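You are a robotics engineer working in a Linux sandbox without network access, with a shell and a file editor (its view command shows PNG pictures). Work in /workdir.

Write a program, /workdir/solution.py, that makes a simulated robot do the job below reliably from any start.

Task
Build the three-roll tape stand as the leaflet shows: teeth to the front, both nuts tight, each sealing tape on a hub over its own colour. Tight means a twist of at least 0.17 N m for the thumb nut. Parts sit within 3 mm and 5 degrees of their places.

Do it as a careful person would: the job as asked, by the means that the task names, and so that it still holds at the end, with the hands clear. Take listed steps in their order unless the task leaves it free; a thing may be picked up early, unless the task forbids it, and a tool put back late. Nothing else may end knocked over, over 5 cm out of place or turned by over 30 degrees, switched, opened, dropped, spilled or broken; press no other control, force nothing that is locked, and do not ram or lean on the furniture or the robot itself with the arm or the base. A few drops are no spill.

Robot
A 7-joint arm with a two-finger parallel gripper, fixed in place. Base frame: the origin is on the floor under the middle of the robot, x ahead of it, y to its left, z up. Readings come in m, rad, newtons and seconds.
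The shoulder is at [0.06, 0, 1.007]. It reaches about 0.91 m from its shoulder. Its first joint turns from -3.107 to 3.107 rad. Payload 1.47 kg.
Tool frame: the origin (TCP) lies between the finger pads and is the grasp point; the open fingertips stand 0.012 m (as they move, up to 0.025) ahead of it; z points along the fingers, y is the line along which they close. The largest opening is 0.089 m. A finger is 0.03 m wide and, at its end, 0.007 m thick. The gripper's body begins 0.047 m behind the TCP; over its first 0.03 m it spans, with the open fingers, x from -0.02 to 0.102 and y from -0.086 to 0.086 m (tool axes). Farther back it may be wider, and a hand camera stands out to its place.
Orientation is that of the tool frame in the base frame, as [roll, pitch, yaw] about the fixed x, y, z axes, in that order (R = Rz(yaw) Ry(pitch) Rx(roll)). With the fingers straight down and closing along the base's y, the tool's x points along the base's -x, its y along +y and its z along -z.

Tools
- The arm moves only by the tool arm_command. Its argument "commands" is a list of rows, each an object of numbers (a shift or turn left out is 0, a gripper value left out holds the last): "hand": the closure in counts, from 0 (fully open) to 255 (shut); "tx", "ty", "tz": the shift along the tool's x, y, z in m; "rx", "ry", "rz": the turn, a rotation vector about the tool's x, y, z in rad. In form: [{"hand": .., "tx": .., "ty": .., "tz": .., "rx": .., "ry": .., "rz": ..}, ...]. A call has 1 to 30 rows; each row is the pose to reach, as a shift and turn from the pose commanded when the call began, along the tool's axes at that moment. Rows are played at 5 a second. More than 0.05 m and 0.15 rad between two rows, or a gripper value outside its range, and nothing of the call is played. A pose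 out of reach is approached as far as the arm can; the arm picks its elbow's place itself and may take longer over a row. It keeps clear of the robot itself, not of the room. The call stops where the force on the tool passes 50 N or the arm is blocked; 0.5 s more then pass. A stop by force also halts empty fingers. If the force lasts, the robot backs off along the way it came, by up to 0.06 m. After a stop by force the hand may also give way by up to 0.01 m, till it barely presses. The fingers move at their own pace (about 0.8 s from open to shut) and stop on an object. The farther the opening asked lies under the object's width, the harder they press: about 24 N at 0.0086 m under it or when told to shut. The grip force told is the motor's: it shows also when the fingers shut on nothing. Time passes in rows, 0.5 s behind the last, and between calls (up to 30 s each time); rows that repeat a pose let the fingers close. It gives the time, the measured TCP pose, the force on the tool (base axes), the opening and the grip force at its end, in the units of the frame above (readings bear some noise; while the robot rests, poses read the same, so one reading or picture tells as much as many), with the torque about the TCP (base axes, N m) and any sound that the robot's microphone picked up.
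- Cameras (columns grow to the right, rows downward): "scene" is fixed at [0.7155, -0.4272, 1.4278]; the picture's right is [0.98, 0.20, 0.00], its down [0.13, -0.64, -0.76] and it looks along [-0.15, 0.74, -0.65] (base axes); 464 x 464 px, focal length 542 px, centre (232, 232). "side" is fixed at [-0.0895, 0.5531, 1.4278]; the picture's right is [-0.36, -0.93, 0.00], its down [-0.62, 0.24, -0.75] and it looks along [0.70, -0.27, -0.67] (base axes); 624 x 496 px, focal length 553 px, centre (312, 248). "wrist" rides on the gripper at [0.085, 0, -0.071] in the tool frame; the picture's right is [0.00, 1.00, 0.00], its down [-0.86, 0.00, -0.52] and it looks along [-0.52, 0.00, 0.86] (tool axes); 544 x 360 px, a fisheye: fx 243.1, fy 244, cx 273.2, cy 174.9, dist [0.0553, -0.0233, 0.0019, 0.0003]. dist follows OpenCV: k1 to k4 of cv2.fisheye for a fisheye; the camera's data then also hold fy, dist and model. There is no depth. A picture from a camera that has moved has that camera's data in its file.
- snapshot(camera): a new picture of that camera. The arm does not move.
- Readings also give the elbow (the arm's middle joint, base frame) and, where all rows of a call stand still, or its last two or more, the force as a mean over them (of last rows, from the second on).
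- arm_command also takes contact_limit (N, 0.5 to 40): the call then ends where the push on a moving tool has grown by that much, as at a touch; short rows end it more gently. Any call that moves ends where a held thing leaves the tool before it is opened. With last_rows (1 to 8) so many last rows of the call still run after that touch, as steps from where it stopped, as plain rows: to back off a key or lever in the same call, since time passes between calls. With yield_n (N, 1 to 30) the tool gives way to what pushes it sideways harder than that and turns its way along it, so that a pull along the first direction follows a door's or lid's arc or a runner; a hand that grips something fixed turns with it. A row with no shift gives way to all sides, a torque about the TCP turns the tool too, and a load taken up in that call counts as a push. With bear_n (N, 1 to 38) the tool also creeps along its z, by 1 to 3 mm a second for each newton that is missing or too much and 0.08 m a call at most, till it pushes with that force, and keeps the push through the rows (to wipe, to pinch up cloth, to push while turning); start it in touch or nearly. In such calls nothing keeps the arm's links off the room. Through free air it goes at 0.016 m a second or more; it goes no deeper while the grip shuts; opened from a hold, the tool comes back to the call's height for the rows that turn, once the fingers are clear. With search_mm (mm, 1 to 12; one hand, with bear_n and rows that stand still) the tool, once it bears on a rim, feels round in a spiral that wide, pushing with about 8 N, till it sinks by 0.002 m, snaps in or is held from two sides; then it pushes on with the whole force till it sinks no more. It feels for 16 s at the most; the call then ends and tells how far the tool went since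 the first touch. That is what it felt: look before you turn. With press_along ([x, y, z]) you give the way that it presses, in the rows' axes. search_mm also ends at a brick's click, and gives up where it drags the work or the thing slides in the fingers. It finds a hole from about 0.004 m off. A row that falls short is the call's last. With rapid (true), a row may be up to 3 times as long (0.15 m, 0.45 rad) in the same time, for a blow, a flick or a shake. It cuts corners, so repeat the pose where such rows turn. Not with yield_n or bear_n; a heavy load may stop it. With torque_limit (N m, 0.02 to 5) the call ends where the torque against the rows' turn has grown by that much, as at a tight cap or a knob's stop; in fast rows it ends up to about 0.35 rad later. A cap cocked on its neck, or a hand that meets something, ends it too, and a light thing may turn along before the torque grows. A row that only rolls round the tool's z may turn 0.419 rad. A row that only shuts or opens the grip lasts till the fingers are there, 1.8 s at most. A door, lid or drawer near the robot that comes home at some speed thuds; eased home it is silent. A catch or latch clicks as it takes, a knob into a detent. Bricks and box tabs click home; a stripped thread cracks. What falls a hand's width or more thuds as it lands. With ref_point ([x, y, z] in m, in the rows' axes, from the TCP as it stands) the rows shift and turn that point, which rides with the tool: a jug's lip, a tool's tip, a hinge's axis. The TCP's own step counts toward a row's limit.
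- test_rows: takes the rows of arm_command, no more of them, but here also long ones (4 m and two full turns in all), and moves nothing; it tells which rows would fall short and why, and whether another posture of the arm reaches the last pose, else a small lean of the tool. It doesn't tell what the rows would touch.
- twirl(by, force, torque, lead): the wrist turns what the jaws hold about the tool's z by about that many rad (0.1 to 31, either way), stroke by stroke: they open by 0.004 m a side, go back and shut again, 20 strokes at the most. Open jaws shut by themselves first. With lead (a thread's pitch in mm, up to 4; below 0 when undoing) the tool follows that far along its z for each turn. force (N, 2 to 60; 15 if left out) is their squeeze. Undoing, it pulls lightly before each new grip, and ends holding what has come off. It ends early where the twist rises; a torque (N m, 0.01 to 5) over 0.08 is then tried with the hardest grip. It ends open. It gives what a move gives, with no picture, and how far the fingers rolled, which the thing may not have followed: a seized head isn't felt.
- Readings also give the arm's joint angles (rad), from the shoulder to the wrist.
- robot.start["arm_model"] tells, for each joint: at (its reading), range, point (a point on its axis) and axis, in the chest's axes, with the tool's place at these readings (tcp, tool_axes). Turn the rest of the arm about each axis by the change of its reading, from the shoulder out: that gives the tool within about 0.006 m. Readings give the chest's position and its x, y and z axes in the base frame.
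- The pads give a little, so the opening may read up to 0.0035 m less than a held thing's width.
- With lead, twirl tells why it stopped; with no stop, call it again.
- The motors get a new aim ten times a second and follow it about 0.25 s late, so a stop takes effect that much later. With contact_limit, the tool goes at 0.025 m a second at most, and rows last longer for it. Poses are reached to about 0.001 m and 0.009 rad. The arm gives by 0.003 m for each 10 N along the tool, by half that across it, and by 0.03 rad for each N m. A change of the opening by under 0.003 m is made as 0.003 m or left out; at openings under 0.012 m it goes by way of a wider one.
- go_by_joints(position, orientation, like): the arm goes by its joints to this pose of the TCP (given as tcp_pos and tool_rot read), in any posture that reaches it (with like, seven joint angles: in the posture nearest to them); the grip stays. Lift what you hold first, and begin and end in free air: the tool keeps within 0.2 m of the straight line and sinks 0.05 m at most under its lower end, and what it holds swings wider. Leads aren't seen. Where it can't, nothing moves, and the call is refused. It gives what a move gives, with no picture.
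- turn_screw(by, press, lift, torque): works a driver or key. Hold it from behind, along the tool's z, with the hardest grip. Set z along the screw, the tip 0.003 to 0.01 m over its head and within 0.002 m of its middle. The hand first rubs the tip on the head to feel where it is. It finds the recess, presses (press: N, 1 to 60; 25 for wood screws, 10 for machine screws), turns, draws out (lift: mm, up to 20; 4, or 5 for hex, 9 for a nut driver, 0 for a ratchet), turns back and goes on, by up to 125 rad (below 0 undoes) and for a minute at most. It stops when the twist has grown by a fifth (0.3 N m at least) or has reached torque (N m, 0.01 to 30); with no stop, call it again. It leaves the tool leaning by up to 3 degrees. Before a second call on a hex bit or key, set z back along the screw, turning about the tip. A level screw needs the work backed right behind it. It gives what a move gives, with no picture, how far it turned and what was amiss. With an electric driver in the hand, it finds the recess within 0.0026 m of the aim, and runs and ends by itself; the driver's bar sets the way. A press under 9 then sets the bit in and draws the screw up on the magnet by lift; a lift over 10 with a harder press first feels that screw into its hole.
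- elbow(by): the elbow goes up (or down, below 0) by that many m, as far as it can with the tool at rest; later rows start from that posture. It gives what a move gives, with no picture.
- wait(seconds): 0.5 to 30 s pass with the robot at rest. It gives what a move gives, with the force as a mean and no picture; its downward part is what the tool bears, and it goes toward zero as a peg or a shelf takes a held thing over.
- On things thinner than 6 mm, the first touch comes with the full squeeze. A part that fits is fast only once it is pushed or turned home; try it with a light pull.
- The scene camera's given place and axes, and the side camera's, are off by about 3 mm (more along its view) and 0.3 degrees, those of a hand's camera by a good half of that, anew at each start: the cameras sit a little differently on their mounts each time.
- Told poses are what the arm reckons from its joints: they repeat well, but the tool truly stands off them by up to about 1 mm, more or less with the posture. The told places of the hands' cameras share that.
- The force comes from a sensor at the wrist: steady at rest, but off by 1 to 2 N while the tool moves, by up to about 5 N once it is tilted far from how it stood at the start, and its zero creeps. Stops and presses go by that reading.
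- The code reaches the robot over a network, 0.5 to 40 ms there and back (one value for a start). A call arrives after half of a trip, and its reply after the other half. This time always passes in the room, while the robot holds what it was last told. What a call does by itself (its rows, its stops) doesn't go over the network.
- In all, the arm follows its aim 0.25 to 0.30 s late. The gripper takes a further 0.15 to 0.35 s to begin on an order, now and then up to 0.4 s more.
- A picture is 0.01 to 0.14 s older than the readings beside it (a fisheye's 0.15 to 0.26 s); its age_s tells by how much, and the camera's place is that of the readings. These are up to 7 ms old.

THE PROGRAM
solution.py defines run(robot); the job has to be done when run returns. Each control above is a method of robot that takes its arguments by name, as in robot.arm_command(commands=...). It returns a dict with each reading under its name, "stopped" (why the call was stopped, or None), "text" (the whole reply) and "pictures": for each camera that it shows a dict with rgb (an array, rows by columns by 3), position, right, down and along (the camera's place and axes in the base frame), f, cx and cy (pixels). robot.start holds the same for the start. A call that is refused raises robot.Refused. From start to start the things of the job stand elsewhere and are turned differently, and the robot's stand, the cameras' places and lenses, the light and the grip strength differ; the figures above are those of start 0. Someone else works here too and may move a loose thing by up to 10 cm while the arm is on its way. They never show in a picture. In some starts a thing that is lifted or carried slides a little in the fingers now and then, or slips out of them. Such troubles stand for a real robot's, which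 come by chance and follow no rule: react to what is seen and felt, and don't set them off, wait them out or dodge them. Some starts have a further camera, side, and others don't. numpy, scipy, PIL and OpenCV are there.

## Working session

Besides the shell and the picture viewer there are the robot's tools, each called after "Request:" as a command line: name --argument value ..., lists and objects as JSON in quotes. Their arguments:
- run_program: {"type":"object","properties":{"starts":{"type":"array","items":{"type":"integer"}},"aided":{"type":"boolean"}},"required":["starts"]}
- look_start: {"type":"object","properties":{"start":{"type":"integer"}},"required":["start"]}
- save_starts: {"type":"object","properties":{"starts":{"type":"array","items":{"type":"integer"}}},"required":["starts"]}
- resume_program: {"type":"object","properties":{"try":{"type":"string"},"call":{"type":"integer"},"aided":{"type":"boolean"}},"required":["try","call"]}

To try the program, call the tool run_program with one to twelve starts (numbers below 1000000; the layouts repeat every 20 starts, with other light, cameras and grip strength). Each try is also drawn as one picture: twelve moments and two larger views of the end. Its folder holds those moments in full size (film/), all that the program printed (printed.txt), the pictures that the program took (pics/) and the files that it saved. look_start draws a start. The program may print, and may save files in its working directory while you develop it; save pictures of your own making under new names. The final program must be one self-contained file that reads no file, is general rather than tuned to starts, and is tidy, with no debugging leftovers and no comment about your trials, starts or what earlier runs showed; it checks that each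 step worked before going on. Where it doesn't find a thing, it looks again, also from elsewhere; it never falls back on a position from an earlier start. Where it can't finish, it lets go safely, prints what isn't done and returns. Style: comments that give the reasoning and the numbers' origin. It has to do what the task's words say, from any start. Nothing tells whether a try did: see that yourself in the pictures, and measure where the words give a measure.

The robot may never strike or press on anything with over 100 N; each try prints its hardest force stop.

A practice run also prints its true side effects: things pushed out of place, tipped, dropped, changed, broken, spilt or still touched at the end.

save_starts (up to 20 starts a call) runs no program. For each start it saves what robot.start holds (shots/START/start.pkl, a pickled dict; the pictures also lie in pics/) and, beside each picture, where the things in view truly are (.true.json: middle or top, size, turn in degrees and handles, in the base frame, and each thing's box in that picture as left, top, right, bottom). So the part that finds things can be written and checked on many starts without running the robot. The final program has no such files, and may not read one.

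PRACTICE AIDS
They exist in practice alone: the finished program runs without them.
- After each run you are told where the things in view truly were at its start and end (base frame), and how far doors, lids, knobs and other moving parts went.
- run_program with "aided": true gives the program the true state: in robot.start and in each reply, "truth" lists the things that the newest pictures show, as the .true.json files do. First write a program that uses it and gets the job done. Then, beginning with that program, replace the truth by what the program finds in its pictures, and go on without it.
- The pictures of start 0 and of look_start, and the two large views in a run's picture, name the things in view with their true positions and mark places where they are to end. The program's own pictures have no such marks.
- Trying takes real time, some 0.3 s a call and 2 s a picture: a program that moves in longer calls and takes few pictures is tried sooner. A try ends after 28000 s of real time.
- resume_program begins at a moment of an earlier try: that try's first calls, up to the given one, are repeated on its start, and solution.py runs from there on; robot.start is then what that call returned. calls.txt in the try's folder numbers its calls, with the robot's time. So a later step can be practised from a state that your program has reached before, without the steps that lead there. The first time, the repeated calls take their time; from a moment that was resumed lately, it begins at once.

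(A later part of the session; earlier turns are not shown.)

```bash
cd /workdir && cat src/c_vision.py
```

```text
# ---------------------------------------------------------------- seeing

class View:
    """A wrist picture. `mount` corrects the camera's told pose and is shared by all views."""

    def __init__(self, picture, tool, width, mount, heeded=None):
        self.picture, self.rgb = picture, picture["rgb"]
        self.smooth = cv2.GaussianBlur(self.rgb.astype(np.float32), (0, 0), 0.7)
        self.tool, self.width, self.mount = tool, width, mount
        self.fingers = fingers_shape(round(width), round(width), 1.5)
        self.heeded = np.ones(self.rgb.shape[:2], np.float32) if heeded is None else heeded
        self.told = frame(1000 * np.array(picture["position"]), [picture[k] for k in ("right", "down", "along")])
        self.focal = np.array([picture["f"], picture["fy"]])
        self.centre = np.array([picture["cx"], picture["cy"]]) - 0.5  # OpenCV counts from a pixel's middle
        self.dist = np.r_[np.asarray(picture["dist"])[::-1], 1.0]

    @property
    def camera(self):
        return self.told @ self.mount

    def project(self, points, camera=None):
        """Pixels of points, by OpenCV's fisheye model."""
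        local = place(inv(self.camera if camera is None else camera), points)
        radius = np.hypot(local[..., 0], local[..., 1]) + 1e-9
        angle = np.arctan2(radius, local[..., 2]).clip(max=1.5)
        scale = angle * np.polyval(self.dist, angle ** 2) / radius
        return self.centre + self.focal * local[..., :2] * scale[..., None]

    def in_frame(self, pixels):
        """Inside the lens's circle and above the gripper's body, which fills the last 45 rows."""
        rows = pixels[..., 1]
        return ((np.linalg.norm(pixels - self.centre, axis=-1) < 1.05 * self.focal[0])
                & (rows > 4) & (rows < len(self.rgb) - 48))

    def sees(self, points, others=()):
        """Which points are in the frame and hidden neither by the fingers nor by other parts."""
        seen = self.in_frame(self.project(points))
        for shape, pose in [(self.fingers, self.tool), *others]:
            back = inv(pose)
            seen[seen] = ~shape.hides(place(back, self.camera[:3, 3]), place(back, points[seen]))
        return seen

    def outline(self, shape, pose, others=()):
        """Points and tangents, in the shape's own frame, of its edges that show here."""
        points, tangents = shape.outline(place(inv(pose), self.camera[:3, 3]))
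        if shape.name == "pads":
            return points, tangents
        seen = self.sees(place(pose, points), others)
        columns, rows = self.project(place(pose, points[seen])).round().astype(int).T
        seen[seen] = self.heeded[rows, columns] > 0
        return points[seen], tangents[seen]

    def heeding(self, weights):
        return View(self.picture, self.tool, self.width, self.mount, weights)

    def without(self, others):
        """This view, but heedless of the edges that the other things account for."""
        view = self.heeding(self.heeded.copy())
        for shape, pose in others:
            points, tangents = self.outline(shape, pose, [other for other in others if other[1] is not pose])
            ends = self.project(place(pose, np.stack([points - 2.5 * tangents, points + 2.5 * tangents], 1)))
            cv2.polylines(view.heeded, list(ends.round().astype(np.int32)), False, 0, 2)
        return view

    def since(self, old):
        """This view, heeding next to nothing but what has changed since an old one from the same pose."""
        now, before = (np.log(view.smooth + 15) for view in (self, old))
        now -= np.median(now - before, axis=(0, 1))
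        near = np.ones((5, 5))  # the pose repeats to a pixel or two
        changed = np.maximum(now - cv2.dilate(before, near), cv2.erode(before, near) - now).max(2) > 0.12
        changed = cv2.morphologyEx(changed.astype(np.float32), cv2.MORPH_OPEN, np.ones((2, 2)))
        return self.heeding(cv2.dilate(changed, np.ones((9, 9))).clip(0.01))

    def sample(self, pixels, picture=None):
        pixels = pixels.astype(np.float32)
        return cv2.remap(self.smooth if picture is None else picture, pixels[..., 0], pixels[..., 1], cv2.INTER_CUBIC)

    def match(self, shape, pose, reach, others=()):
        """Looks across each visible model edge, `reach` pixels each way, for an edge in the picture.

        Returns the model points, the normals and pixels of what was found, and weights from 0 to 1.
        """
        points, tangents = self.outline(shape, pose, others)
        if not len(points):
            return points, np.zeros((0, 2)), np.zeros((0, 2)), np.zeros(0)
        pixels = self.project(place(pose, points))
        along = unit(self.project(place(pose, points + 0.1 * tangents)) - pixels)
        normals = along[:, ::-1] * (1, -1)
        offsets = np.arange(-reach - 1, reach + 1.01, 0.25)
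        across = pixels[:, None] + normals[:, None] * offsets[:, None]
        strips = [self.sample(across + k * along[:, None]) for k in (-1.2, 0, 1.2)]
        profile = np.mean(strips, 0)
        level = profile.mean(2)[:, 2:-2] + 25
        slope = np.linalg.norm(profile[:, 4:] - profile[:, :-4], axis=2)
        # An edge that merely crosses the model's changes the picture along it as well.
        drift = np.linalg.norm(strips[2] - strips[0], axis=2)[:, 2:-2] / 2.4
        contrast = (slope - drift).clip(0) / level * self.sample(across, self.heeded)[:, 2:-2].clip(0, 1)
        weight = (contrast ** 2 / (contrast ** 2 + 0.045 ** 2))[:, 1:-1]
        peak = (slope[:, 1:-1] >= slope[:, 2:]) & (slope[:, 1:-1] >= slope[:, :-2])
        offsets = offsets[3:-3]
        merit = peak * weight * (0.6 + contrast[:, 1:-1].clip(max=0.4)) * np.exp(-(offsets / reach) ** 2)
        i, best = np.arange(len(points)), merit.argmax(1)
        a, b, c = slope[i, best], slope[i, best + 1], slope[i, best + 2]
        found = offsets[best] + 0.125 * ((a - c) / np.minimum(a - 2 * b + c, -1e-6)).clip(-1, 1)
        return points, normals, pixels + normals * found[:, None], (peak * weight)[i, best]

    def misses(self, pose, matches, camera=None):
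        """How many pixels the matched model points lie beside their edges."""
        points, normals, found, _ = matches
        return ((self.project(place(pose, points), camera) - found) * normals).sum(1)

    def edges(self):
        """Each pixel's edge direction, as a complex number with the angle doubled; 0 to 1 in size."""
        tone = np.log(self.smooth.clip(0) + 25)
        dx, dy = (cv2.Sobel(tone, cv2.CV_32F, *order, scale=0.125) for order in ((1, 0), (0, 1)))
        edges = -((dx + 1j * dy) ** 2).sum(2) / ((dx * dx + dy * dy).sum(2) + 0.06 ** 2) * self.heeded
        return cv2.GaussianBlur(np.dstack([edges.real, edges.imag]), (0, 0), 1.5)

    def votes(self, points, directions):
        """Which points show; and how well the picture agrees with an edge through them in each direction."""
        seen = self.sees(points)
        column, row = self.project(points[seen]).round().astype(int).T
        rays = unit(place(inv(self.camera), points[seen])).astype(np.float32)
        ways = (directions @ self.camera[:3, :3]).astype(np.float32)
        # How the directions run in the picture; the lens is taken to keep angles, as it nearly does.
        bend = (rays[:, 0] + 1j * rays[:, 1]) / (1 + rays[:, 2])
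        runs = ways[:, :1] + 1j * ways[:, 1:2] - bend * (ways @ rays.T + ways[:, 2:])
        edges = self.edges[row, column].view(np.complex64)[:, 0]
        return seen, (edges * runs.conj() ** 2).real / (abs(runs) ** 2 + 0.05)

    def tint(self, points):
        """The summed colour, less its grey, at those of the points that show. Glare adds nothing to it."""
        points = points[self.sees(points)]
        if not len(points):
            return np.zeros(3)
        colours = self.sample(self.project(points)[None])[0]
        return (colours - colours.mean(1, keepdims=True)).sum(0)


@functools.lru_cache(maxsize=None)
def leans(shape):
    """The ways a shape can lie or lean, so far apart that some corner's height differs by 9 mm."""
    kept, profiles = [], np.full((1, len(shape.corners)), np.inf)
    grid = itertools.product(range(0, 181 // len(shape.flips), 2), [0] if shape.round else range(0, 360, 2))
    for lean in [*shape.lies, *(turn(Y, tilt * DEG) @ turn(Z, spin * DEG) for tilt, spin in grid)]:
        heights = (shape.corners - shape.corners.mean(0)) @ lean[2, :3]
        if np.ptp(heights) < 100 and abs(profiles - heights).max(1).min() > min(9, shape.radius / 4):
            kept.append(lean)
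            profiles = np.vstack([profiles, heights])
    return kept


# Directions in space, about 25 degrees apart; the first eight are level.
DIRECTIONS = np.array([place(turn(Z, yaw * DEG) @ turn(Y, -slope * DEG), X)
                       for slope, step, span in ((0, 22.5, 180), (28, 30, 360), (58, 45, 360), (90, 1, 1))
                       for yaw in np.arange(0, span, step)])


def evidence(views, points, directions, quorum):
    """How well the views agree on an edge through each point in each direction. Near views count most."""
    total = np.zeros((len(directions), len(points)), np.float32)
    weights, counts = np.full(len(points), 1e-9), np.zeros(len(points))
    for view in views:
        seen, votes = view.votes(points, directions)
        weight = 1 / ((points[seen] - view.camera[:3, 3]) ** 2).sum(1)
        total[:, seen] += weight * votes
        weights[seen] += weight
        counts += seen
    return total / weights * np.minimum(counts / quorum, 1)


def search(views, shape, lies, centre, radius, rise, cell, spins=None):
    """Yields poses of a shape, the likeliest first. It lies in one of the ways given, up to `rise` over `centre`.

    The evidence for edges is gathered in a grid of cubic cells. For each lie and spin, that along
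    the edges which show from above is then summed for all places at once.
    """
    size = int(shape.radius / cell) + 2
    half, storeys = int(radius / cell) + size, int(rise / cell) + 1
    side = 2 * half + 1
    # At an unknown height, one view can't tell a part from a chance likeness nearer or farther along its rays.
    directions, quorum = (DIRECTIONS, 3) if rise else (DIRECTIONS[:8], 1)
    templates = []
    for lie in lies:
        lie = shift(z=-shape.span(lie)[0]) @ lie
        outline, tangents = shape.outline(place(inv(lie), 1e5 * Z))
        upright = shape.round and abs(lie[2, 2]) > 0.999
        for spin in spins or ([SAME] if upright else yaws(min(2.2 * cell / shape.radius / DEG, 20))):
            rest = spin @ lie
            x, y, z = np.round(place(rest, outline) / cell).astype(int).T
            agree = abs(tangents @ rest[:3, :3].T @ directions.T)
            entries = np.column_stack([agree.argmax(1), (z * side + y + size) * side + x + size])
            templates.append((rest, np.unique(entries[agree.max(1) > 0.9], axis=0)))
    used = np.unique(np.concatenate([entries[:, 1] for _, entries in templates]) // side ** 2)
    level = cell * np.array([(x, y, 0) for y in range(-half, half + 1) for x in range(-half, half + 1)])
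    grid = np.zeros((len(directions), used.max() + storeys + 1, side * side), np.int16)
    for layer in np.unique(used[:, None] + np.arange(storeys)):
        grid[:, layer] = np.round(60 * evidence(views, centre + level + cell * layer * Z, directions, quorum))
    grid = grid.reshape(len(directions), -1)
    found = []
    for rest, entries in templates:
        score = np.zeros(storeys * side * side, np.int16)
        for direction, offset in entries.tolist():
            score += grid[direction, offset:offset + len(score)]
        score = score.reshape(storeys, side, side)[:, :-2 * size, :-2 * size]
        best = score.max(0)
        peaks = np.argwhere(best == cv2.dilate(best, np.ones((7, 7))))
        for y, x in peaks[np.argsort(-best[tuple(peaks.T)])[:300 // len(templates) + 3]]:
            step = cell * np.array([x + size - half, y + size - half, score[:, y, x].argmax()])
            found.append((best[y, x] / np.sqrt(len(entries)), shift(*centre + step) @ rest))
    return (pose for _, pose in sorted(found, key=lambda entry: -entry[0])[:3000])


def distinct(shape, poses, count):
    """The first so many of the poses that differ by 10 mm or 20 degrees."""
    kept = []
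    for pose in poses:
        offsets = (shape.offset(pose, other) for other in kept)
        if not any(np.linalg.norm(step) < 10 and angle < 20 * DEG for step, angle in offsets):
            kept.append(pose)
        if len(kept) == count:
            break
    return kept


def adjust(misses, weights, amounts, reach):
    """One robust Gauss-Newton step; the amounts are in units of their own uncertainty.

    Returns the new amounts and the support: the share of the visible edges that the pictures bear out.
    """
    now, ones = misses(amounts), np.eye(len(amounts))
    slopes = np.column_stack([(misses(amounts + 1e-3 * e) - now) / 1e-3 for e in ones])
    step = np.zeros(len(amounts))
    for _ in range(6):
        # Cauchy weights; neighbouring samples err alike, so each counts as good to a pixel only.
        trust = weights / (1 + ((now + slopes @ step) / (0.3 * reach)) ** 2)
        step = -np.linalg.solve(slopes.T @ (slopes * trust[:, None]) + ones, slopes.T @ (now * trust) + amounts)
    return amounts + step, np.mean(weights * np.exp(-((now + slopes @ step) / 0.9) ** 2))


def refine(views, shape, pose, spread, others=(), reaches=(4, 2.5, 1.5, 1.5), axes=None):
    """Fits a pose to the edges in the views, and returns it with its support.

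    `spread` says how far the given pose may be off (mm and rad, 0 for not at all) along and about
    the axes of the pose `axes`; these are the base frame's, at the part's origin, if left out.
    """
    axes = spot(pose) if axes is None else axes
    spread = np.asarray(spread, float)
    free = np.eye(6)[spread > 0] * spread
    amounts, support = np.zeros(len(free)), 0.0

    def moved(by):
        return axes @ nudge(by @ free) @ inv(axes) @ pose

    def misses(by):
        return np.concatenate([view.misses(moved(by), match) for view, match in zip(views, matches)])

    for reach in reaches:
        matches = [view.match(shape, moved(amounts), reach, others) for view in views]
        weights = np.concatenate([match[3] for match in matches])
        if len(weights) < 15:
            return pose, 0.0
        amounts, support = adjust(misses, weights, amounts, reach)
    return moved(amounts), support * len(weights) / (len(weights) + 8 * len(views))  # a few edges prove little


def shortlist(views, shape, poses, spread, others, reach=4):
    """Refines all the poses roughly, and the best four with their lookalikes finely. Returns poses and supports."""
    rough = [refine(views, shape, pose, spread, others, (reach, 4, 2.5)) for pose in poses]
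    return [refine(views, shape, pose @ alike, spread, others)
            for pose, _ in sorted(rough, key=lambda fit: -fit[1])[:4] for alike in shape.lookalikes]


def best_of(views, shape, poses, spread, others):
    return max(shortlist(views, shape, poses, spread, others), key=lambda fit: fit[1])


def calibrate(views, base):
    """Finds how the camera truly sits on the gripper from views of the base and of the finger pads.

    Sets the views' shared mount, and returns the base's pose and its support.
    """
    mount = views[0].mount
    seen = [refine([view], BASE, base, (5, 5, 3, 0.01, 0.01, 0.03), reaches=(7, 5, 3, 2, 1.5))[0] for view in views]
    on_base = [view.match(BASE, pose, 1.5) for view, pose in zip(views, seen)]
    # How far off may be: the mount, the base (the desk is level), and in each view the told
    # pose of the tool and the fingers, which have play along their closing line.
    spread = np.array([(2, 2, 2, 0.004, 0.004, 0.004), (10, 10, 10, 0, 0, 0.05)]
                      + [(0.3, 0.3, 0.3, 0.0005, 0.0005, 0.0005), (0, 0.6, 0, 0, 0, 0)] * len(views))
    amounts = np.zeros(np.count_nonzero(spread))

    def unpack(by):
        steps = spread.copy()
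        steps[spread > 0] *= by
        return [nudge(step) for step in steps]

    def misses(by):
        seat, moved, *errors = unpack(by)
        return np.concatenate(
            [view.misses(base @ moved, match, view.tool @ error @ inv(view.tool) @ view.told @ seat)
             for view, match, error in zip(views, on_base, errors[::2])]
            + [view.misses(view.tool @ play, match, view.told @ seat)
               for view, match, play in zip(views, on_pads, errors[1::2])])

    for reach in (8, 5, 3, 2, 1.5, 1.5):
        on_pads = [view.match(pads_shape(view.width), view.tool @ play, reach)
                   for view, play in zip(views, unpack(amounts)[3::2])]
        weights = np.concatenate([match[3] for match in on_base + on_pads])
        amounts, support = adjust(misses, weights, amounts, reach)
        mount[:] = unpack(amounts)[0]
    return base @ unpack(amounts)[1], support
```

```bash
cd /workdir && cat src/d_arm.py src/f_grasps.py
```

```text
# ---------------------------------------------------------------- the arm

class Arm:
    """The robot's controls in mm, and a model of its joints to choose postures by."""

    def __init__(self, robot):
        self.robot = robot
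        model = robot.start["arm_model"]
        chest = frame(1000 * np.array(robot.start["chest position"]), robot.start["chest axes"])
        self.at, self.limits = np.array(model["at"]), np.array(model["range"])
        self.limits[3, 0] = 0.2  # the robot keeps its elbow bent by 0.3 rad or so
        self.pivots = place(chest, 1000 * np.array(model["point"]))
        self.axes = unit(np.array(model["axis"])) @ chest[:3, :3].T
        self.modelled = chest @ frame(1000 * np.array(model["tcp"]), model["tool_axes"])
        self.shoulder = self.pivots[0]
        self.mount = np.eye(4)
        self.read(robot.start)

    def read(self, reply):
        self.pose = shift(*1000 * np.array(reply["tcp_pos"]))
        self.pose[:3, :3] = Rotation.from_euler("xyz", reply["tool_rot"]).as_matrix()
        self.aim = self.pose
        self.width = 1000 * reply["width"]
        self.force, self.torque = np.array(reply["ft_force"]), np.array(reply["wrist_torque"])
        self.joints = np.array(reply["joint angles"])
        self.stopped = reply["stopped"]
        return reply

    def reckon(self, joints):
        """The tool's pose at these joint angles, and how each joint shifts and turns it."""
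        pose, axes, pivots = np.eye(4), [], []
        for angle, pivot, axis in zip(joints - self.at, self.pivots, self.axes):
            axes.append(pose[:3, :3] @ axis)
            pivots.append(place(pose, pivot))
            pose = pose @ shift(*pivot) @ turn(axis, angle) @ shift(*-pivot)
        pose = pose @ self.modelled
        return pose, np.hstack([np.cross(axes, pose[:3, 3] - pivots), axes]).T

    def solve(self, goal, joints):
        """Joint angles near the given ones that reach the goal; the third, the elbow's swivel, stays."""
        scale = np.repeat((1 / 300, 1), 3)  # a turn counts as its sweep at a forearm's length
        for _ in range(25):
            pose, slopes = self.reckon(joints)
            miss = (gap(pose, goal).reshape(2, 3) @ pose[:3, :3].T).ravel() * scale
            if np.linalg.norm(miss) < 2e-3:
                return (joints + np.pi) % (2 * np.pi) - np.pi
            slopes = slopes * scale[:, None] * (1, 1, 0, 1, 1, 1, 1)
            step = slopes.T @ np.linalg.solve(slopes @ slopes.T + 1e-3 * np.eye(6), miss)
            joints = joints + step / max(1, abs(step).max() / 0.6)
        return None

    def strain(self, joints):
        """Grows near the joints' ends, as the elbow leaves its place on top, and as the wrist straightens."""
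        if joints is None:
            return np.inf
        room = np.minimum(joints - self.limits[:, 0], self.limits[:, 1] - joints)
        if room.min() < 0.1:
            return np.inf
        return (12 * ((0.7 - room).clip(0) ** 2).sum() + joints[2] ** 2 + 0.1 * joints[4] ** 2
                + 6 * max(0.5 - abs(joints[5]), 0) ** 2)

    def posture(self, goal, then=(), near=False, bound=np.inf):
        """The easiest joint angles at the goal, from which the poses `then` follow; and their strain.

        With `near`, the way from the present angles counts as well. A strain over `bound` is of no interest.
        """
        azimuth = self.azimuth(goal)
        # The fingers and the wrist, 250 mm behind them, have to keep off the robot's own column.
        if min(self.reach(pose @ shift(z=-back)) for pose in (goal, *then) for back in (0, 250)) < 190:
            return None, np.inf
        twists = (0, -1.5, 1.5) if goal[2, 2] > -0.8 else (0,)
        seeds = [np.array([azimuth - swivel / 2, 0.2, swivel, 1.3, twist, 1.0, azimuth - heading(goal)])
                 for swivel in (0, -0.5, 0.5, -1.0, 1.0) for twist in twists]
        best, least = None, bound
        for seed in seeds + near * [self.joints]:
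            if seed[2] ** 2 > least:
                continue
            chain = [self.solve(goal, seed)]
            for pose in then:
                if chain[-1] is not None:
                    joints = self.solve(pose, chain[-1])
                    chain.append(joints if joints is None or abs(joints - chain[-1]).max() < 1.5 else None)
            strain = max(map(self.strain, chain))
            if near and strain < least:
                strain += 0.05 * ((chain[0] - self.joints) ** 2).sum()
            if strain < least:
                best, least = chain[0], strain
        return best, np.inf if best is None else least

    def azimuth(self, pose):
        return np.arctan2(*(pose[:3, 3] - self.shoulder)[1::-1])

    def reach(self, pose):
        return np.linalg.norm((pose[:3, 3] - self.shoulder)[:2])

    def stages(self, goal, end, count, aloft):
        """Poses and joint angles on the straight line to the goal, turned as the joints turn them."""
        origin = self.pose[:3, 3]
        for share in np.arange(1, count) / count:
            like = self.joints + share * (end - self.joints)
            swung = self.reckon(like)[0]
            for stage in map(aloft, (shift(*origin + share * (goal[:3, 3] - origin) - swung[:3, 3]) @ swung, swung)):
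                joints = self.solve(stage, like)
                if self.strain(joints) < np.inf:
                    yield stage, joints
                    break
        yield goal, end

    def travel(self, goal, then, aloft):
        """Goes by the joints, in stages so short that the tool keeps near the straight line.

        `aloft` raises a pose clear of all things; the tool may sink 12 mm under that as it tilts.
        """
        end, _ = self.posture(goal, then, near=True)
        if end is None:
            raise Trouble("a pose is out of reach")

        def true(first, second, share):
            pose = self.reckon(first[1] + share * (second[1] - first[1]))[0]
            on_line = first[0] + share * (second[0] - first[0])
            return np.linalg.norm((pose - on_line)[:3, 3]) < 25 and (aloft(pose) - pose)[2, 3] < 12

        for count in (1, 2, 3, 4, 6, 9):
            stages = [(self.pose, self.joints), *self.stages(goal, end, count, aloft)]
            if all(true(*pair, share) for pair in zip(stages, stages[1:]) for share in (0.25, 0.5, 0.75)):
                break
        for stage, joints in stages[1:]:
            if not self.swing(stage, joints):
                self.move(stage)
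            if self.stopped:
                raise Trouble(f"the arm was stopped on its way: {self.stopped}")

    def swing(self, goal, joints):
        try:
            return self.read(self.robot.go_by_joints(
                position=(goal[:3, 3] / 1000).tolist(), like=joints.tolist(),
                orientation=Rotation.from_matrix(goal[:3, :3]).as_euler("xyz").tolist()))
        except self.robot.Refused:
            return None

    def anchor(self):
        """Commands the pose that the tool truly has; after a push or a drag the two are up to 10 mm apart."""
        self.swing(self.pose, self.joints)

    def play(self, poses, opening=None, **options):
        """Plays one row for each pose."""
        rows = []
        for pose in poses:
            step = gap(self.aim, pose) / np.repeat((1000, 1), 3)
            rows.append(dict(zip(("tx", "ty", "tz", "rx", "ry", "rz"), step.round(4).tolist())))
            if opening is not None:
                rows[-1]["hand"] = round(np.clip(255 * (1 - opening / 89.5), 0, 255))
        reply = self.read(self.robot.arm_command(commands=rows, **options))
        # Rows count from the pose commanded, which the motors only meet to 1 mm and 0.009 rad.
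        off = gap(poses[-1], self.pose)
        if not self.stopped and np.linalg.norm(off[:3]) < 1.5 and np.linalg.norm(off[3:]) < 0.012:
            self.aim = poses[-1]
        return reply

    def line(self, goal, pace):
        step = gap(self.aim, goal)
        n = int(max(np.linalg.norm(step[:3]) / pace, np.linalg.norm(step[3:]) / 0.1)) + 1
        return [self.aim @ nudge(step * k / n) for k in range(1, n + 1)]

    def move(self, goal, pace=25.0, opening=None, within=6.0):
        """Goes straight to the goal, `pace` mm a row."""
        for _ in range(2):
            poses = self.line(goal, pace) + [goal]
            for first in range(0, len(poses), 30):
                self.play(poses[first:first + 30], opening)
                if self.stopped:
                    raise Trouble(f"the arm was stopped: {self.stopped}")
            if np.linalg.norm(gap(goal, self.pose)[:3]) < within:
                return
            self.anchor()
        raise Trouble("the arm fell short")

    def feel(self, goal, limit=4.0):
        """Goes slowly toward the goal till something pushes back. Returns the mm that were left.

        The force reads 1 to 2 N off while the tool moves, so only a touch that recurs counts.
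        """
        left, zero, way = np.inf, self.force, unit(goal[:3, 3] - self.pose[:3, 3])
        for _ in range(5):
            self.play((self.line(goal, 3.0) + [goal])[:30], contact_limit=limit)
            before, left = left, np.linalg.norm(goal[:3, 3] - self.pose[:3, 3])
            if left < 1.5 or before - left < 1.5 or (zero - self.force) @ way > limit:
                break
        return left

    def jaws(self, opening):
        self.play([self.aim], opening)

    def rest(self):
        """Waits half a second for fresh readings."""
        aim = self.aim
        self.read(self.robot.wait(seconds=0.5))
        self.aim = aim

    def look(self):
        self.rest()  # a picture is up to 0.26 s old
        return View(self.robot.snapshot(camera="wrist")["pictures"]["wrist"], self.pose, self.width, self.mount)


# ---------------------------------------------------------------- how each part is handled

Grasp = namedtuple("Grasp", "cost pose width opening")  # the tool's pose in the part's frame
Way = namedtuple("Way", "grasp start end")              # the part's poses as taken and as put

# fitting: grasps that serve at its seat. turning: any others, to lay it down in one of the `rests`.
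# looks: heights over the seat, the first for the approach. fall: from how high it drops in by itself,
# or 0 if it has to be guided all the way. release: how far the fingers have room to open there.
Handling = namedtuple("Handling", "fitting turning rests looks fall release")


def pinch(cost, at, lean, width, inset, play=14):
    """Pads that take a thing `width` thick at the origin of `at`, closing along that frame's y.

    The camera's side faces its x and rises with `lean`. The origin lies `inset` mm inside the
    pads: from the side edge away from the camera (15 is the middle), and from their tip.
    """
    pose = at @ DOWN @ turn(Y, lean * DEG) @ shift(15 - inset[0], 0, inset[1] - tip_reach(width))
    return Grasp(cost, pose, width, width + play)


def all_round(shape, at, width):
    """Grasps from every direction about one closing line; shallow ones cost more."""
    grasps = [pinch(1 - min(side, 30 - side, tip) / 12, at @ face, lean, width, (side, tip))
              for face in ([SAME] if shape.round else [SAME, ABOUT]) for lean in range(0, 360, 15)
              for side, tip in ((15, 12), (8, 8), (22, 8), (15, 5), (3.5, 3.5), (26.5, 3.5))]
    return [grasp for grasp in grasps if separation(BODY, grasp.pose, shape, SAME) > 5]


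def handlings():
    across = turn(Z, np.pi / 2)
    # A pad is 30 mm wide and so is a bay: between the plates, only the corner of a leaning pad has room.
    plate = [pinch(abs(lean) / 20, shift(0, 2, 42) @ across @ face, lean, 12, (15, 14))
             for face in (SAME, ABOUT) for lean in (0, 12, 24, 45, 58)]
    rod = [pinch(cost + abs(x) / 42, inv(TIPPED) @ shift(x), lean, 8, inset, 12) for x in BAYS
           for cost, lean, inset in ((0, 45, (7.5, 7.5)), (1.2, 45, (4.2, 4.2)), (1.4, 15, (7, 4.2)))]
    bar = [pinch(cost, shift(z=4) @ face, lean, 20, inset) for face in (SAME, ABOUT)
           for cost, lean, inset in ((0, 25, (11, 4.8)), (0.6, 0, (15, 2.5)), (1.5, 45, (2, 2)))]
    nut = [pinch(0, SAME, 0, 24, (15, 4), 16)]
    # A hub is taken by its flange, since the barrel has to enter the tape's core.
    hub = [pinch(abs(lean - 30) / 30 + (12 - depth) / 8, shift(z=12.75), lean, 31,
                 (depth * np.sin(lean * DEG) + (1 if lean > 0 else 29), depth * np.cos(lean * DEG)))
           for lean in (30, 45, 60, -30) for depth in (12, 7)]
    # A roll turns by a right angle in the hand, which can lean 60 degrees one way and, for the
    # camera, 30 the other. The pads' corner that ends lowest goes 9 mm past the roll's axis.
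    roll = [pinch((17 - height) / -10 + 1, shift(9, 0, height), 60, 58, (30, 0), 12) for height in (7, 10, 13, 16)]
    on_end = [ROLLED, inv(ROLLED)]
    return {
        PLATE: Handling(plate, all_round(PLATE, shift(0, 2, 30) @ across, 12)
                        + all_round(PLATE, shift(0, 9, 28) @ ROLLED @ turn(Y, np.pi / 2), 56),
                        [SAME, *on_end, TIPPED, inv(TIPPED)], (45, 14, 11), 0, 12),
        ROD: Handling(rod, [grasp for x in (-50, -25, 0, 25, 50) for grasp in
                            (pinch(abs(x) / 30 + (12 - tip) / 10, inv(TIPPED) @ shift(x), lean, 8, (15, tip))
                             for lean in (0, 25) for tip in (12, 5.5, 2))],
                      [TIPPED], (45, 28, 19), 12.5, 8),
        BAR: Handling(bar, all_round(BAR, shift(z=4), 20) + all_round(BAR, shift(0, 3, 4) @ ROLLED, 8),
                      [SAME, TIPPED, inv(TIPPED), *on_end], (50, 25, 22), 0, 7),
        NUT: Handling(nut, all_round(NUT, SAME, 24), [SAME, TIPPED], (40, 12, 9), 0, 10),
        HUB: Handling(hub, all_round(HUB, shift(z=-2), 24) + all_round(HUB, shift(z=12.75), 31),
                      [HUB.lies[1]], (55, 38, 27), 17, 9),
        TAPE: Handling([], all_round(TAPE, SAME, 58), [SAME], (), 0, 10),
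        ROLL: Handling(roll, all_round(ROLL, SAME, 58), [SAME], (55, 40, 22), 16, 8),
    }
```

```bash
cd /workdir && cat src/e_job.py
```

```text
# ---------------------------------------------------------------- knowing where things are

class Part:
    def __init__(self, shape, pose, lost=False):
        self.shape, self.pose = shape, pose
        self.lost = lost      # it has to be searched for
        self.plain = 0.33     # the least support that confirms it; a part that is absent gets up to 0.25
        self.failures = 0     # tries to take it that came to nothing
        self.decoys = []      # poses where it seemed to be, but wasn't
        self.strayed = False  # it was found off its place, so it may be in the way
        self.fast = False     # the nuts hold it to the base, so it can't have gone anywhere
        self.tight = False


def spun(shape, pose):
    """The same attitude; a round part is spun about its axis so that its y is level."""
    return pose @ turn(Z, np.arctan2(-pose[2, 1], -pose[2, 0])) if shape.round else pose


def levelled(shape, pose):
    """The pose tipped into the nearest attitude in which the part can rest on a level top."""
    pose = spun(shape, pose)
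    ups = [pose[:3, :3] @ lie[2, :3] for lie in (*shape.lies, SAME, DOWN, ROLLED, inv(ROLLED))]
    up = max(ups, key=lambda up: up[2])
    middle = shift(*place(pose, shape.corners.mean(0)))
    return middle @ turn(unit(np.cross(up, Z)), np.arccos(min(up[2], 1))) @ inv(middle) @ pose


def sits(shape, pose, seat):
    """Inside the task's 3 mm and 5 degrees by what the camera may err; and fully down."""
    step, angle = shape.offset(seat, pose)
    return np.linalg.norm(step) < 2.6 and abs(step[2]) < 2 and angle < 3.5 * DEG


class Bench:
    """The things on the desk, and the looks that keep their poses up to date."""

    def __init__(self, robot):
        self.arm = Arm(robot)
        self.parts, self.base, self.holder, self.leaflet = [], None, None, None
        self.held, self.grip = None, None  # the part in the fingers, and its pose in the tool frame
        self.desk = DESK
        self.panorama = []                 # the first views of the whole desk

    def of(self, shape):
        return [part for part in self.parts if part.shape is shape]

    def others(self, *parts):
        return [(other.shape, other.pose) for other in self.parts if other not in parts and not other.lost]

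    def riders(self, carrier):
        """The parts that lie on the base or on a holder."""
        if carrier.shape not in STANDING:
            return []
        return [part for part in self.parts if part.shape not in STANDING and part is not self.held and not part.lost
                and carrier.shape.clearance(place(inv(carrier.pose), [[*part.pose[:2, 3], self.desk + 2]])) < 0]

    def update(self, part, pose):
        for rider in self.riders(part):
            rider.pose = pose @ inv(part.pose) @ rider.pose
        part.pose, part.lost = pose, False

    # ------------------------------------------------------------ moving about

    def aloft(self, tool, load=np.inf):
        """The pose straight above, 25 mm clear of everything and of the finished stand's 90 mm.

        `load` is the height of the foot of a part that is yet to be taken there.
        """
        hand = hand_shape(18, 89)
        tops = [part.shape.span(part.pose)[1] for part in self.parts if part not in (self.held, self.leaflet)]
        top = self.desk + np.clip(max(tops, default=0) - self.desk, 90, 125)  # nothing stands taller than a plate on end
        lowest = min(hand.span(tool)[0], self.held.shape.span(tool @ self.grip)[0] if self.held else load)
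        tool = shift(z=max(top + 25 - lowest, 0)) @ tool
        while self.leaflet and separation(hand, tool, LEAFLET, self.leaflet.pose) < 10:
            tool = shift(z=20) @ tool  # the leaflet leans back, so there is more room higher up
        return tool

    def rise(self):
        if self.aloft(self.arm.pose)[2, 3] > self.arm.pose[2, 3] + 3:
            self.arm.move(self.aloft(self.arm.aim), within=25)

    def go(self, goal, then=(), opening=None):
        """Up, across and down to the goal, in a posture from which the poses `then` can follow."""
        self.rise()
        self.arm.travel(self.aloft(goal), [goal, *then], self.aloft)
        self.arm.move(goal, opening=opening)

    def look(self):
        view = self.arm.look()
        if self.held:
            self.held.pose = view.tool @ self.grip
        return view

    def look_at(self, point, yaw, lean, distance, opening=89):
        """A view of the point, shifted in or out if the arm needs it. `yaw` counts from outward."""
        arm = self.arm
        outward = shift(*point) @ turn(Z, arm.azimuth(shift(*point)))
        for shifted in np.arange(0, 400, 40) * (1 if arm.reach(outward) < 500 else -1):
            tool = self.aloft(outward @ shift(shifted) @ turn(Z, yaw * DEG) @ DOWN
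                              @ turn(Y, lean * DEG) @ shift(15, 0, -distance))
            if arm.posture(tool)[1] < 6:
                break
        self.go(tool, opening=None if self.held else opening)
        return self.look()

    def circle(self, pose, distance=110):
        """Three views of a place from all round."""
        return [self.look_at((*pose[:2, 3], self.desk + 30), yaw, lean, distance, opening)
                for yaw, lean, opening in ((-115, 8, 89), (0, 31, 50), (115, 8, 89))]

    def overview(self, again):
        """Views of all the desk within reach, from about the height where the arm starts."""
        views = []
        for azimuth in (-20, 35, 70) if again else (-40, 10, 55):
            point = place(shift(*self.arm.shoulder[:2], self.desk) @ turn(Z, azimuth * DEG), (600 - 50 * again) * X)
            views.append(self.look_at(point, 0, 33, 370))
        return views

    def changes(self):
        """Takes the first views of the whole desk again, to heed only what is new in them."""
        views = []
        for old in self.panorama:
            self.go(old.tool, opening=None if self.held else 89)
            views.append(self.look().since(old))
        return views

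    # ------------------------------------------------------------ finding

    def whole(self, carrier):
        """A standing thing and its riders as one shape, and the other things."""
        riders = self.riders(carrier)
        shape = Shape(carrier.shape.name, lookalikes=carrier.shape.lookalikes[1:]).add(carrier.shape)
        for rider in riders:
            shape.add(rider.shape, inv(carrier.pose) @ rider.pose)
        return shape if riders else carrier.shape, self.others(carrier, *riders)

    def spy_standing(self, part, views, centre, radius):
        """Searches the views for a thing that stands on the desk, among the edges of no known thing."""
        shape, others = self.whole(part)
        views = [view.without(others) for view in views]
        poses = search(views, shape, [SAME], np.array([*centre[:2, 3], self.desk]), radius, 0, 2.5)
        return best_of(views, shape, distinct(shape, poses, 8), (4, 4, 1, 0, 0, 0.05), others)

    def spy(self, part, views, centre, radius):
        """Like spy_standing, but a part may lie or lean on anything up to the plates' tops."""
        if part.shape in STANDING:
            return self.spy_standing(part, views, centre, radius)
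        shape, others = part.shape, self.others(part)
        views = [view.without(others) for view in views]
        cell = np.clip(shape.radius / 6, 3, 4)
        poses = search(views, shape, leans(shape), np.array([*centre[:2, 3], self.desk]), radius, 68, cell)
        poses = (pose for pose in poses if sum(view.in_frame(view.project(pose[:3, 3])) for view in views) > 1)
        # What seems afloat may rest on another lost part, so the very likeliest of those are tried too.
        poses = (pose for rank, pose in enumerate(poses) if self.credit(part, pose, 9) > (0 if rank < 30 else 0.9))
        fits = []
        for pose, support in shortlist(views, shape, [part.pose, *distinct(shape, poses, 40)],
                                       (4, 4, 4, 0.1, 0.1, 0.1), others, 7):
            # A free fit is often 10 degrees off, and with its two more freedoms it scores a little too well.
            level, borne = refine(views, shape, levelled(shape, pose), (2, 2, 2, 0, 0, 0.05), others)
            fits += [(level, borne * self.credit(part, level, 3)),
                     (pose, 0.87 * support * self.credit(part, pose, 4, leaning=True))]
        pose, support = max(fits, key=lambda fit: fit[1])
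        return spun(shape, pose), support

    def fits_in(self, part, pose, margin, *but):
        """Whether the part would keep this margin from the desk and from other things."""
        return part.shape.span(pose)[0] - self.desk > min(margin, -1) and all(
            separation(part.shape, pose, shape, at) > margin for shape, at in self.others(part, *but))

    def credit(self, part, pose, slack, leaning=False):
        """How far to believe in a pose: not at all inside a thing, far off or at a decoy; less if nothing bears it."""
        hollow = [self.base, *self.of(RACK), *self.of({HUB: TAPE, TAPE: HUB}.get(part.shape))]  # modelled as solid
        away = min(shape.clearance(place(inv(at), [pose[:3, 3]])) for shape, at in self.others(part, self.leaflet))
        if away > 180 or not self.fits_in(part, pose, -slack, *hollow) or any(apart(pose, at) < 8 for at in part.decoys):
            return 0.0
        gaps = [separation(part.shape, pose, shape, at) for shape, at in self.others(part)]
        return 1.0 if min(gaps + (not leaning) * [part.shape.span(pose)[0] - self.desk]) < slack else 0.65

    def stays(self, part, views):
        """Whether the views show the part at its pose, and no worse than at any pose a little off."""
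        if part.fast:
            return True
        others, shape = self.others(part), part.shape
        _, support = refine(views, shape, part.pose, (0.5, 0.5, 0.5, 0, 0, 0.004), others, (2.5, 1.5, 1.5))
        spread = (2, 2, 1, 0, 0, 0.02) if shape in STANDING else (2, 2, 2, 0.04, 0.04, 0.04)
        fits = [refine(views, shape, shift(z=height) @ part.pose, spread, others, (6, 4, 2.5, 1.5))
                for height in (0, 4, 8)]
        pose, best = max(fits, key=lambda fit: fit[1])
        part.lost = best < part.plain or (support < 0.85 * best and not sits(shape, pose, part.pose))
        return not part.lost

    def review(self, views, centre):
        """Checks the things round a place, since one that fell or was moved may have taken others with it."""
        near = [part for part in self.parts if not part.lost and part is not self.leaflet and part is not self.held
                and apart(part.pose, centre) < 50 + part.shape.radius]
        for part in sorted(near, key=lambda part: part.shape not in STANDING):
            if part.shape not in STANDING:
                self.stays(part, views)
            elif not self.refit(part, views, 3):
                pose, support = self.spy_standing(part, views, part.pose, 120)
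                if support > part.plain:
                    self.update(part, pose)

    def find(self, part):
        """Searches round where the part was last, then all over the desk; only a close look counts.

        A weak find is taken only after the search elsewhere has brought nothing better.
        """
        last, decoys = part.pose, part.decoys
        guess, finds = last, []
        for attempt in range(7):
            views = self.circle(guess)
            if part.shape not in STANDING:
                self.review(views, guess)
            if attempt == 0 and (part.shape in STANDING or self.credit(part, last, 4)) and self.stays(part, views):
                return views
            pose, support = self.spy(part, views, guess, 100 if attempt else 160)
            if apart(pose, guess) < 70 or support < 0.25:
                finds.append((support + 0.15 * (support > 0.2 and apart(pose, last) < 3), support, pose, views))
                merit, support, best, views = max(finds, key=lambda find: find[0])
                if merit > max(0.45 - 0.05 * len(finds), 0.27):
                    part.plain, part.decoys = min(0.33, 0.6 * support), decoys  # it may show but faintly in this light
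                    self.update(part, best)
                    part.strayed = True
                    return views
                part.decoys = part.decoys + [pose]
                views = self.changes() if len(finds) % 2 else self.overview(True)
                pose, _ = self.spy(part, views, last, 300)
            guess = pose
        part.decoys = []
        raise Trouble(f"the {part.shape.name} is nowhere to be seen")

    def refit(self, part, views, spread=2.0):
        """Follows a resting part from its last pose, if the views bear it out there."""
        pose, support = refine(views, part.shape, part.pose, (spread, spread, 1.0, 0, 0, spread / 100),
                               self.others(part), (6, 4, 2.5, 1.5, 1.5) if spread > 2 else (3, 2, 1.5))
        if support > part.plain:
            self.update(part, pose)
        return support > part.plain

    def track(self, part, views, spread=2.0):
        if not self.refit(part, views, spread):
            part.lost = True
            raise Trouble(f"the {part.shape.name} is not where it was")

    def survey(self):
        """Finds the base, calibrates the camera on it, then finds the holders with their parts, and the nuts."""
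        self.panorama = self.overview(False)
        views = list(self.panorama)
        self.base = Part(BASE, self.nowhere())
        close = self.discover(self.base, [], views, shift(*self.arm.shoulder) @ shift(300), 650)
        self.base.pose, _ = calibrate(close, self.base.pose)
        self.desk = self.base.pose[2, 3]
        patch = np.array(list(itertools.product((-7, 0, 7), AXLE_Y + np.array([-9, 0, 9]), [BASE_TOP])))
        patches = [sum(view.tint(place(self.base.pose @ shift(x), patch)) for view in close) for x in BAYS]
        views += close
        for holder, places in STATIONS:
            station = Part(holder, self.nowhere())
            parts = [Part(shape, station.pose @ pose) for shape, pose in places]
            close = self.discover(station, parts, views, self.base.pose, 450)
            for part in parts:
                poses = [part.pose @ alike for alike in part.shape.lookalikes]
                part.pose, support = best_of(close, part.shape, poses, (2, 2, 1, 0, 0, 0.02), self.others(part))
                part.lost = support < part.plain
            views += close
        self.holder = self.of(HOLDER)[0]
        self.note_leaflet(views)
        for _ in range(2):
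            nut = Part(NUT, self.base.pose)
            nut.pose, support = self.spy_standing(nut, views, self.base.pose, 400)
            nut.lost = support < nut.plain
            self.parts.append(nut)
        return patches, views

    def note_leaflet(self, views):
        """Adds the leaflet, which faces the robot, as an obstacle if it stands near the base."""
        leaflet = Part(LEAFLET, self.base.pose)
        facing = [turn(Z, self.arm.azimuth(leaflet.pose) + angle * DEG) for angle in range(-160, -19, 2)]
        poses = search(views, LEAFLET, [SAME], leaflet.pose[:3, 3], 300, 0, 3.0, facing)
        # Its long level edges leave its place along them open.
        poses = [pose @ shift(x) for pose in distinct(LEAFLET, poses, 20) for x in (-12, 0, 12)]
        leaflet.pose, support = best_of(views, LEAFLET, poses, (8, 8, 1, 0, 0, 0.03), self.others())
        if support > 0.3:
            self.leaflet = leaflet
            self.parts.append(leaflet)

    def nowhere(self):
        """A place for things that are yet to be found: behind the robot."""
        return shift(-1000, 0, self.desk)

    def discover(self, carrier, riders, views, centre, radius):
        """Finds a thing that stands on the desk, with the parts on it. Returns the close views that confirm it."""
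        self.parts += [carrier, *riders]
        for again in (False, True):
            if again:
                views += self.overview(True)
            pose, _ = self.spy_standing(carrier, views, centre, radius)
            close = self.circle(pose)
            shape, others = self.whole(carrier)
            pose, support = best_of(close, shape, [pose], (5, 5, 3, 0, 0, 0.05), others)
            if support > 0.25:
                self.update(carrier, pose)
                return close
        raise Trouble(f"the {carrier.shape.name} is nowhere to be seen")
```

```bash
cd /workdir && sed -n 1,290p src/g_job.py
```

```text
# ---------------------------------------------------------------- picking and placing

class Handler(Bench):
    def __init__(self, robot):
        super().__init__(robot)
        self.handling = handlings()
        self.grasp = None
        self.dice = np.random.default_rng(0)

    def room(self, tool, grasp, part):
        """How many mm the hand keeps from the desk and from all parts but this one."""
        hand = hand_shape(grasp.width, grasp.opening)
        room = hand.span(tool)[0] - self.desk
        for shape, pose in self.others(part):
            if room > -1:
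                room = min(room, separation(hand, tool, shape, pose))
        return room

    def easiest(self, part, poses, grasp, bound, fall=0):
        """Of the part's poses, the one where the grasp leaves the hand most room and the arm most ease."""
        ranked = []
        for pose in poses:
            tool = pose @ grasp.pose
            if tool[2, 2] < -np.cos(68 * DEG) and abs(tool[2, 1]) < 0.72:
                room = self.room(shift(z=fall) @ tool, grasp, part)
                if room > -1:  # the models are no finer than that
                    cost = max(10 - room, 0) / 20 + max(2 - room, 0) / 2 + 3 * abs(tool[2, 1])
                    ranked.append((cost + part.failures * self.dice.random(), pose))  # not the same mistake again
        best, least = None, bound
        for cost, pose in sorted(ranked, key=lambda entry: entry[0]):
            if cost < least:
                tool = pose @ grasp.pose
                cost += self.arm.posture(self.aloft(tool, part.shape.span(pose)[0]), [tool], bound=least - cost)[1]
            if cost < least:
                best, least = pose, cost
        return best, least

    def choose(self, part, grasps, ends, fall=0):
        """The best way to take the part where it lies and put it at one of the ends, or None."""
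        starts = [part.pose @ alike for alike in part.shape.symmetries]
        best, least = None, 30.0
        for grasp in sorted(grasps, key=lambda grasp: grasp.cost):
            start, taking = self.easiest(part, starts, grasp, least - grasp.cost)
            if start is not None:
                end, putting = self.easiest(part, ends, grasp, least - grasp.cost - taking, fall)
                if end is not None:
                    best, least = Way(grasp, start, end), grasp.cost + taking + putting
        return best

    def kit(self):
        """The outline round the base and the holders. What lies between them is sure to be desk."""
        things = [part for part in self.parts if part.shape in STANDING and part is not self.leaflet]
        return ConvexHull(np.vstack([place(part.pose, part.shape.corners)[:, :2] for part in things]))

    def places(self, part):
        """Lists of free poses to lay the part down in, the most useful attitude first."""
        if part.shape in (TAPE, ROLL):
            rails = [self.holder.pose @ pose for pose in RAIL_PLACES]
            yield [pose @ yaw @ flip for pose in rails if self.fits_in(part, shift(z=12) @ pose, 3)
                   for yaw in yaws(20) for flip in part.shape.flips]
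        kit, spots = self.kit(), []
        for x, y in itertools.product(*map(np.arange, kit.min_bound, kit.max_bound, (20, 20))):
            reach = self.arm.reach(shift(x, y))
            if (kit.equations @ (x, y, 1)).max() < -30 and 300 < reach < 640:
                room = min(shape.clearance(place(inv(pose), [(x, y, self.desk + 3)]))
                           for shape, pose in self.others(part))
                spots.append((min(room, 80) - abs(reach - 450) / 10, shift(x, y, self.desk)))
        chosen = []
        for _, pose in sorted(spots, key=lambda entry: -entry[0]):
            if len(chosen) < 3 and all(apart(pose, other) > 50 for other in chosen):
                chosen.append(pose)
        for rest in self.handling[part.shape].rests:
            poses = [at @ shift(z=-part.shape.span(rest)[0]) @ yaw @ rest for at in chosen for yaw in yaws(30)]
            yield [pose for pose in poses if self.fits_in(part, pose, 8)]

    def tool_for(self, pose):
        return pose @ inv(self.grip)

    def holds(self):
        """Whether the part is still between the fingers; if not, it counts as lost."""
        self.arm.rest()
        if self.held and self.arm.width < 0.35 * self.grasp.width:
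            self.held.pose = self.arm.pose @ self.grip
            self.held.lost, self.held = True, None
        return self.held is not None

    def regrip(self, view):
        """Refits the held part, which may have slid down between the pads and turned a little."""
        if not self.holds():
            raise Trouble("a part slipped out of the fingers")
        part, held = self.held, view.tool @ self.grip
        axes = view.tool @ turn(Y, np.arctan2(-view.tool[2, 0], -view.tool[2, 2]))  # z is the way down
        fits = []
        for slid in (0, 3, 6, 9, 12, 15):
            spread = (1, 1, 2, 0.005, 0.04, 0.01) if slid else (0.5, 1, 0.5, 0.005, 0.01, 0.01)
            pose, support = refine([view], part.shape, shift(*slid * axes[:3, 2]) @ held, spread,
                                   reaches=(4, 4, 2.5, 1.5, 1.5), axes=axes)
            fits.append((support - (0.05 + 0.003 * slid if slid else 0), pose))
        merit, pose = max(fits, key=lambda fit: fit[0])
        part.pose = pose if merit > 0.2 else held
        self.grip = inv(view.tool) @ part.pose

    def pick(self, part, way):
        arm, grasp = self.arm, way.grasp
        part.pose = way.start
        part.failures += 1
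        self.go(backed(part.pose @ grasp.pose, 65), [part.pose @ grasp.pose], grasp.opening)
        first = self.look()
        self.track(part, [first], 5)
        arm.move(backed(part.pose @ grasp.pose, 28))
        second = self.look()
        self.track(part, [second], 3)
        self.track(part, [first, second])
        part.lost = True  # until the fingers have it
        if arm.feel(part.pose @ grasp.pose, 6) > 4:
            raise Trouble(f"the fingers met something at the {part.shape.name}")
        arm.jaws(0)
        if not -5 < arm.width - grasp.width < 3:  # the pads give by up to 3.5 mm
            if arm.width < 2 and part.failures > 1:
                part.decoys.append(part.pose)
            arm.jaws(grasp.opening)
            raise Trouble(f"the fingers missed the {part.shape.name}")
        self.held, self.grasp, self.grip = part, grasp, inv(arm.pose) @ part.pose
        part.lost, part.failures, part.decoys = False, 0, []
        arm.move(backed(arm.aim, 15), 5)
        self.rise()
        self.regrip(self.look())

    def carry(self, end, above):
        """Brings the held part over its end pose."""
        last, goal = self.tool_for(end), self.tool_for(shift(z=above) @ end)
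        if self.held.shape is ROLL and self.grip[2, 2] < -0.3:
            # The hub is loose in the roll, but with upright fingers its flange stays on top however the wrist spins.
            upright = spot(goal) @ turn(Z, heading(goal)) @ DOWN
            if self.arm.posture(self.aloft(upright), [goal, last])[1] < 30:
                self.rise()
                self.arm.travel(self.aloft(upright), [goal, last], self.aloft)
                return self.arm.move(goal)
        self.go(goal, [last])

    def let_go(self):
        part, arm = self.held, self.arm
        part.pose, part.lost = arm.pose @ self.grip, True  # until it has been seen at rest
        arm.jaws(self.grasp.width + self.handling[part.shape].release)
        self.held = None
        arm.move(backed(arm.aim, 20), 10)
        arm.move(shift(z=30) @ arm.aim)

    def lay(self, end):
        self.carry(end, 25)
        self.regrip(self.look())
        self.arm.move(self.tool_for(shift(z=10) @ end), 10)
        self.arm.feel(self.tool_for(shift(z=-2) @ end), 3)
        part = self.held
        self.let_go()
        part.pose = end

    def shunt(self, part):
        """Lays the part down in the open, in an attitude from which it can be fitted or turned further."""
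        for ends in self.places(part):
            way = self.choose(part, self.handling[part.shape].turning, ends)
            if way:
                self.pick(part, way)
                self.lay(way.end)
                return True
        return False

    def exits(self, part):
        """Straight level ways along which the part could slide, as lists of shifts; the most freeing first."""
        shape, others, kit, ways = part.shape, self.others(part), self.kit(), []
        flat = levelled(shape, part.pose)
        flat = shift(z=self.desk - shape.span(flat)[0]) @ flat

        def gaps(pose):
            return np.array([separation(shape, pose, other, at) for other, at in others])

        least = gaps(part.pose).clip(max=0) - 2
        for yaw in yaws(20):
            steps = []
            for length in range(15, 121, 15):
                steps = steps + [shift(*length * yaw[:3, 0])]
                if (gaps(steps[-1] @ part.pose) < least).any():
                    break
                end = steps[-1] @ flat @ shift(*shape.corners.mean(0))
                astray = max((kit.equations @ (*end[:2, 3], 1)).max(), 0) + max(self.arm.reach(end) - 660, 0)
                cost = length / 8 + astray / 3 - min(gaps(steps[-1] @ flat).min(), 30)
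                ways.append((cost + 10 * part.failures * self.dice.random(), steps))
        return [steps for _, steps in sorted(ways, key=lambda way: way[0])]

    def rake(self, part):
        """Draws a part that no grasp can take out into the open, with shut fingertips that bear on it."""
        arm, shape = self.arm, part.shape
        column = place(part.pose, shape.corners.mean(0)) + np.outer(np.arange(60, -1, -1), Z)
        top = next((point for point in column if shape.clearance(place(inv(part.pose), [point])) < 1), column[-1])
        touches = [pinch(0, SAME, 0, 0, (15, 0), 0), pinch(0, SAME, 30, 0, (2, 1), 0)]  # leaning reaches farther
        for steps, tips in itertools.product(self.exits(part)[:20], touches):
            poses = [pose for pose in (shift(*top) @ yaw for yaw in yaws(30))
                     if all(self.room(step @ pose @ tips.pose, tips, part) > 1 for step in steps)]
            start, _ = self.easiest(part, poses, tips, 10.0)
            if start is not None:
                tool = start @ tips.pose
                self.go(shift(z=20) @ tool, [tool], 0)
                part.lost, part.failures = True, part.failures + 1
                arm.feel(shift(z=-5) @ tool, 3)
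                arm.play(arm.line(steps[-1] @ arm.aim, 4.1), bear_n=5, press_along=(-tool[2, :3]).tolist())
                arm.anchor()
                arm.move(shift(z=30) @ arm.aim)
                part.pose = steps[-1] @ part.pose
                return True
        return False

    def set_aside(self):
        """Lays down what the fingers hold, as it is held."""
        part = self.held
        grasp = self.grasp._replace(pose=inv(self.grip))
        for ends in self.places(part):
            end, _ = self.easiest(part, ends, grasp, 30.0, fall=4)
            if end is not None:
                return self.lay(end)
        self.arm.feel(shift(z=self.desk - part.shape.span(self.arm.pose @ self.grip)[0]) @ self.arm.pose)
        self.let_go()

    def offer(self, target, seat):
        """Lines the held part up over its seat by what the camera sees and lowers it. Tells if it got there."""
        arm, handling = self.arm, self.handling[self.held.shape]
        self.carry(target.pose @ seat, handling.looks[0])
        for height in handling.looks[1:]:
            view = self.look()
            self.regrip(view)
            self.track(target, [view], 2 if target is self.base else 4)
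            arm.move(self.tool_for(shift(z=height) @ target.pose @ seat), 15)
        goal = self.tool_for(target.pose @ seat)
        arm.feel(shift(z=-1.5) @ goal)
        if not handling.fall and arm.pose[2, 3] - goal[2, 3] > 2 and self.holds():
            arm.play([arm.aim] * 3, bear_n=6, search_mm=3, press_along=(-arm.pose[2, :3]).tolist())
            arm.anchor()
        return arm.pose[2, 3] - goal[2, 3] < max(handling.fall, 2.5)

    def bring(self, parts, target, seats):
        """Takes one of the parts to one of the seats on the target or, if no grasp serves for that, a step nearer."""
        for group in ([part for part in parts if part.strayed], parts):
            for move in (lambda part: self.transfer(part, target, seats), self.shunt, self.rake):
                if any(map(move, group)):
                    return
        for part in parts:
            part.lost = True  # a fresh look may show more room
        raise Trouble(f"the {parts[0].shape.name} can't be taken where it lies")

    def transfer(self, part, target, seats):
        handling = self.handling[part.shape]
        way = seats and self.choose(part, handling.fitting, [target.pose @ seat for seat in seats], handling.fall or 2)
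        if not way:
            return False
        seat = inv(target.pose) @ way.end
        self.pick(part, way)
        for _ in range(4):
            try:
                if self.offer(target, seat):
                    break
            except Trouble:
                if not (target.lost and self.holds()):
                    raise
                self.find(target)
        else:
            for twin in self.of(part.shape):  # one of them may be in the seat already
                twin.lost = twin is not part and twin not in self.riders(self.base)
            raise Trouble(f"the {part.shape.name} doesn't go in")
        self.let_go()
        self.confirm(part, target, seat)
        return True

    def confirm(self, part, target, seat):
        """Looks whether the part sits; unless it clearly does, it stays lost, to be looked at from all round."""
        view = self.look()
        part.pose = target.pose @ seat
        self.track(target, [view])
        part.pose = target.pose @ seat
        self.stays(part, [view])


# ---------------------------------------------------------------- the job

NUT_SEATS = [shift(x, STUD_Y, POST_TOP + 15) for x in (-STUD_X, STUD_X)]  # on the 8 mm bar
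THREAD = 5.3  # a nut slips down its stud till this far over its seat; the pitch is 0.8 mm
# The flange goes to the right, with the tape and flange together centred in the bay.
ROLL_SEATS = [shift(x - 0.75, AXLE_Y, AXLE_Z) @ TIPPED for x in BAYS]

Step = namedtuple("Step", "name parts action")
```

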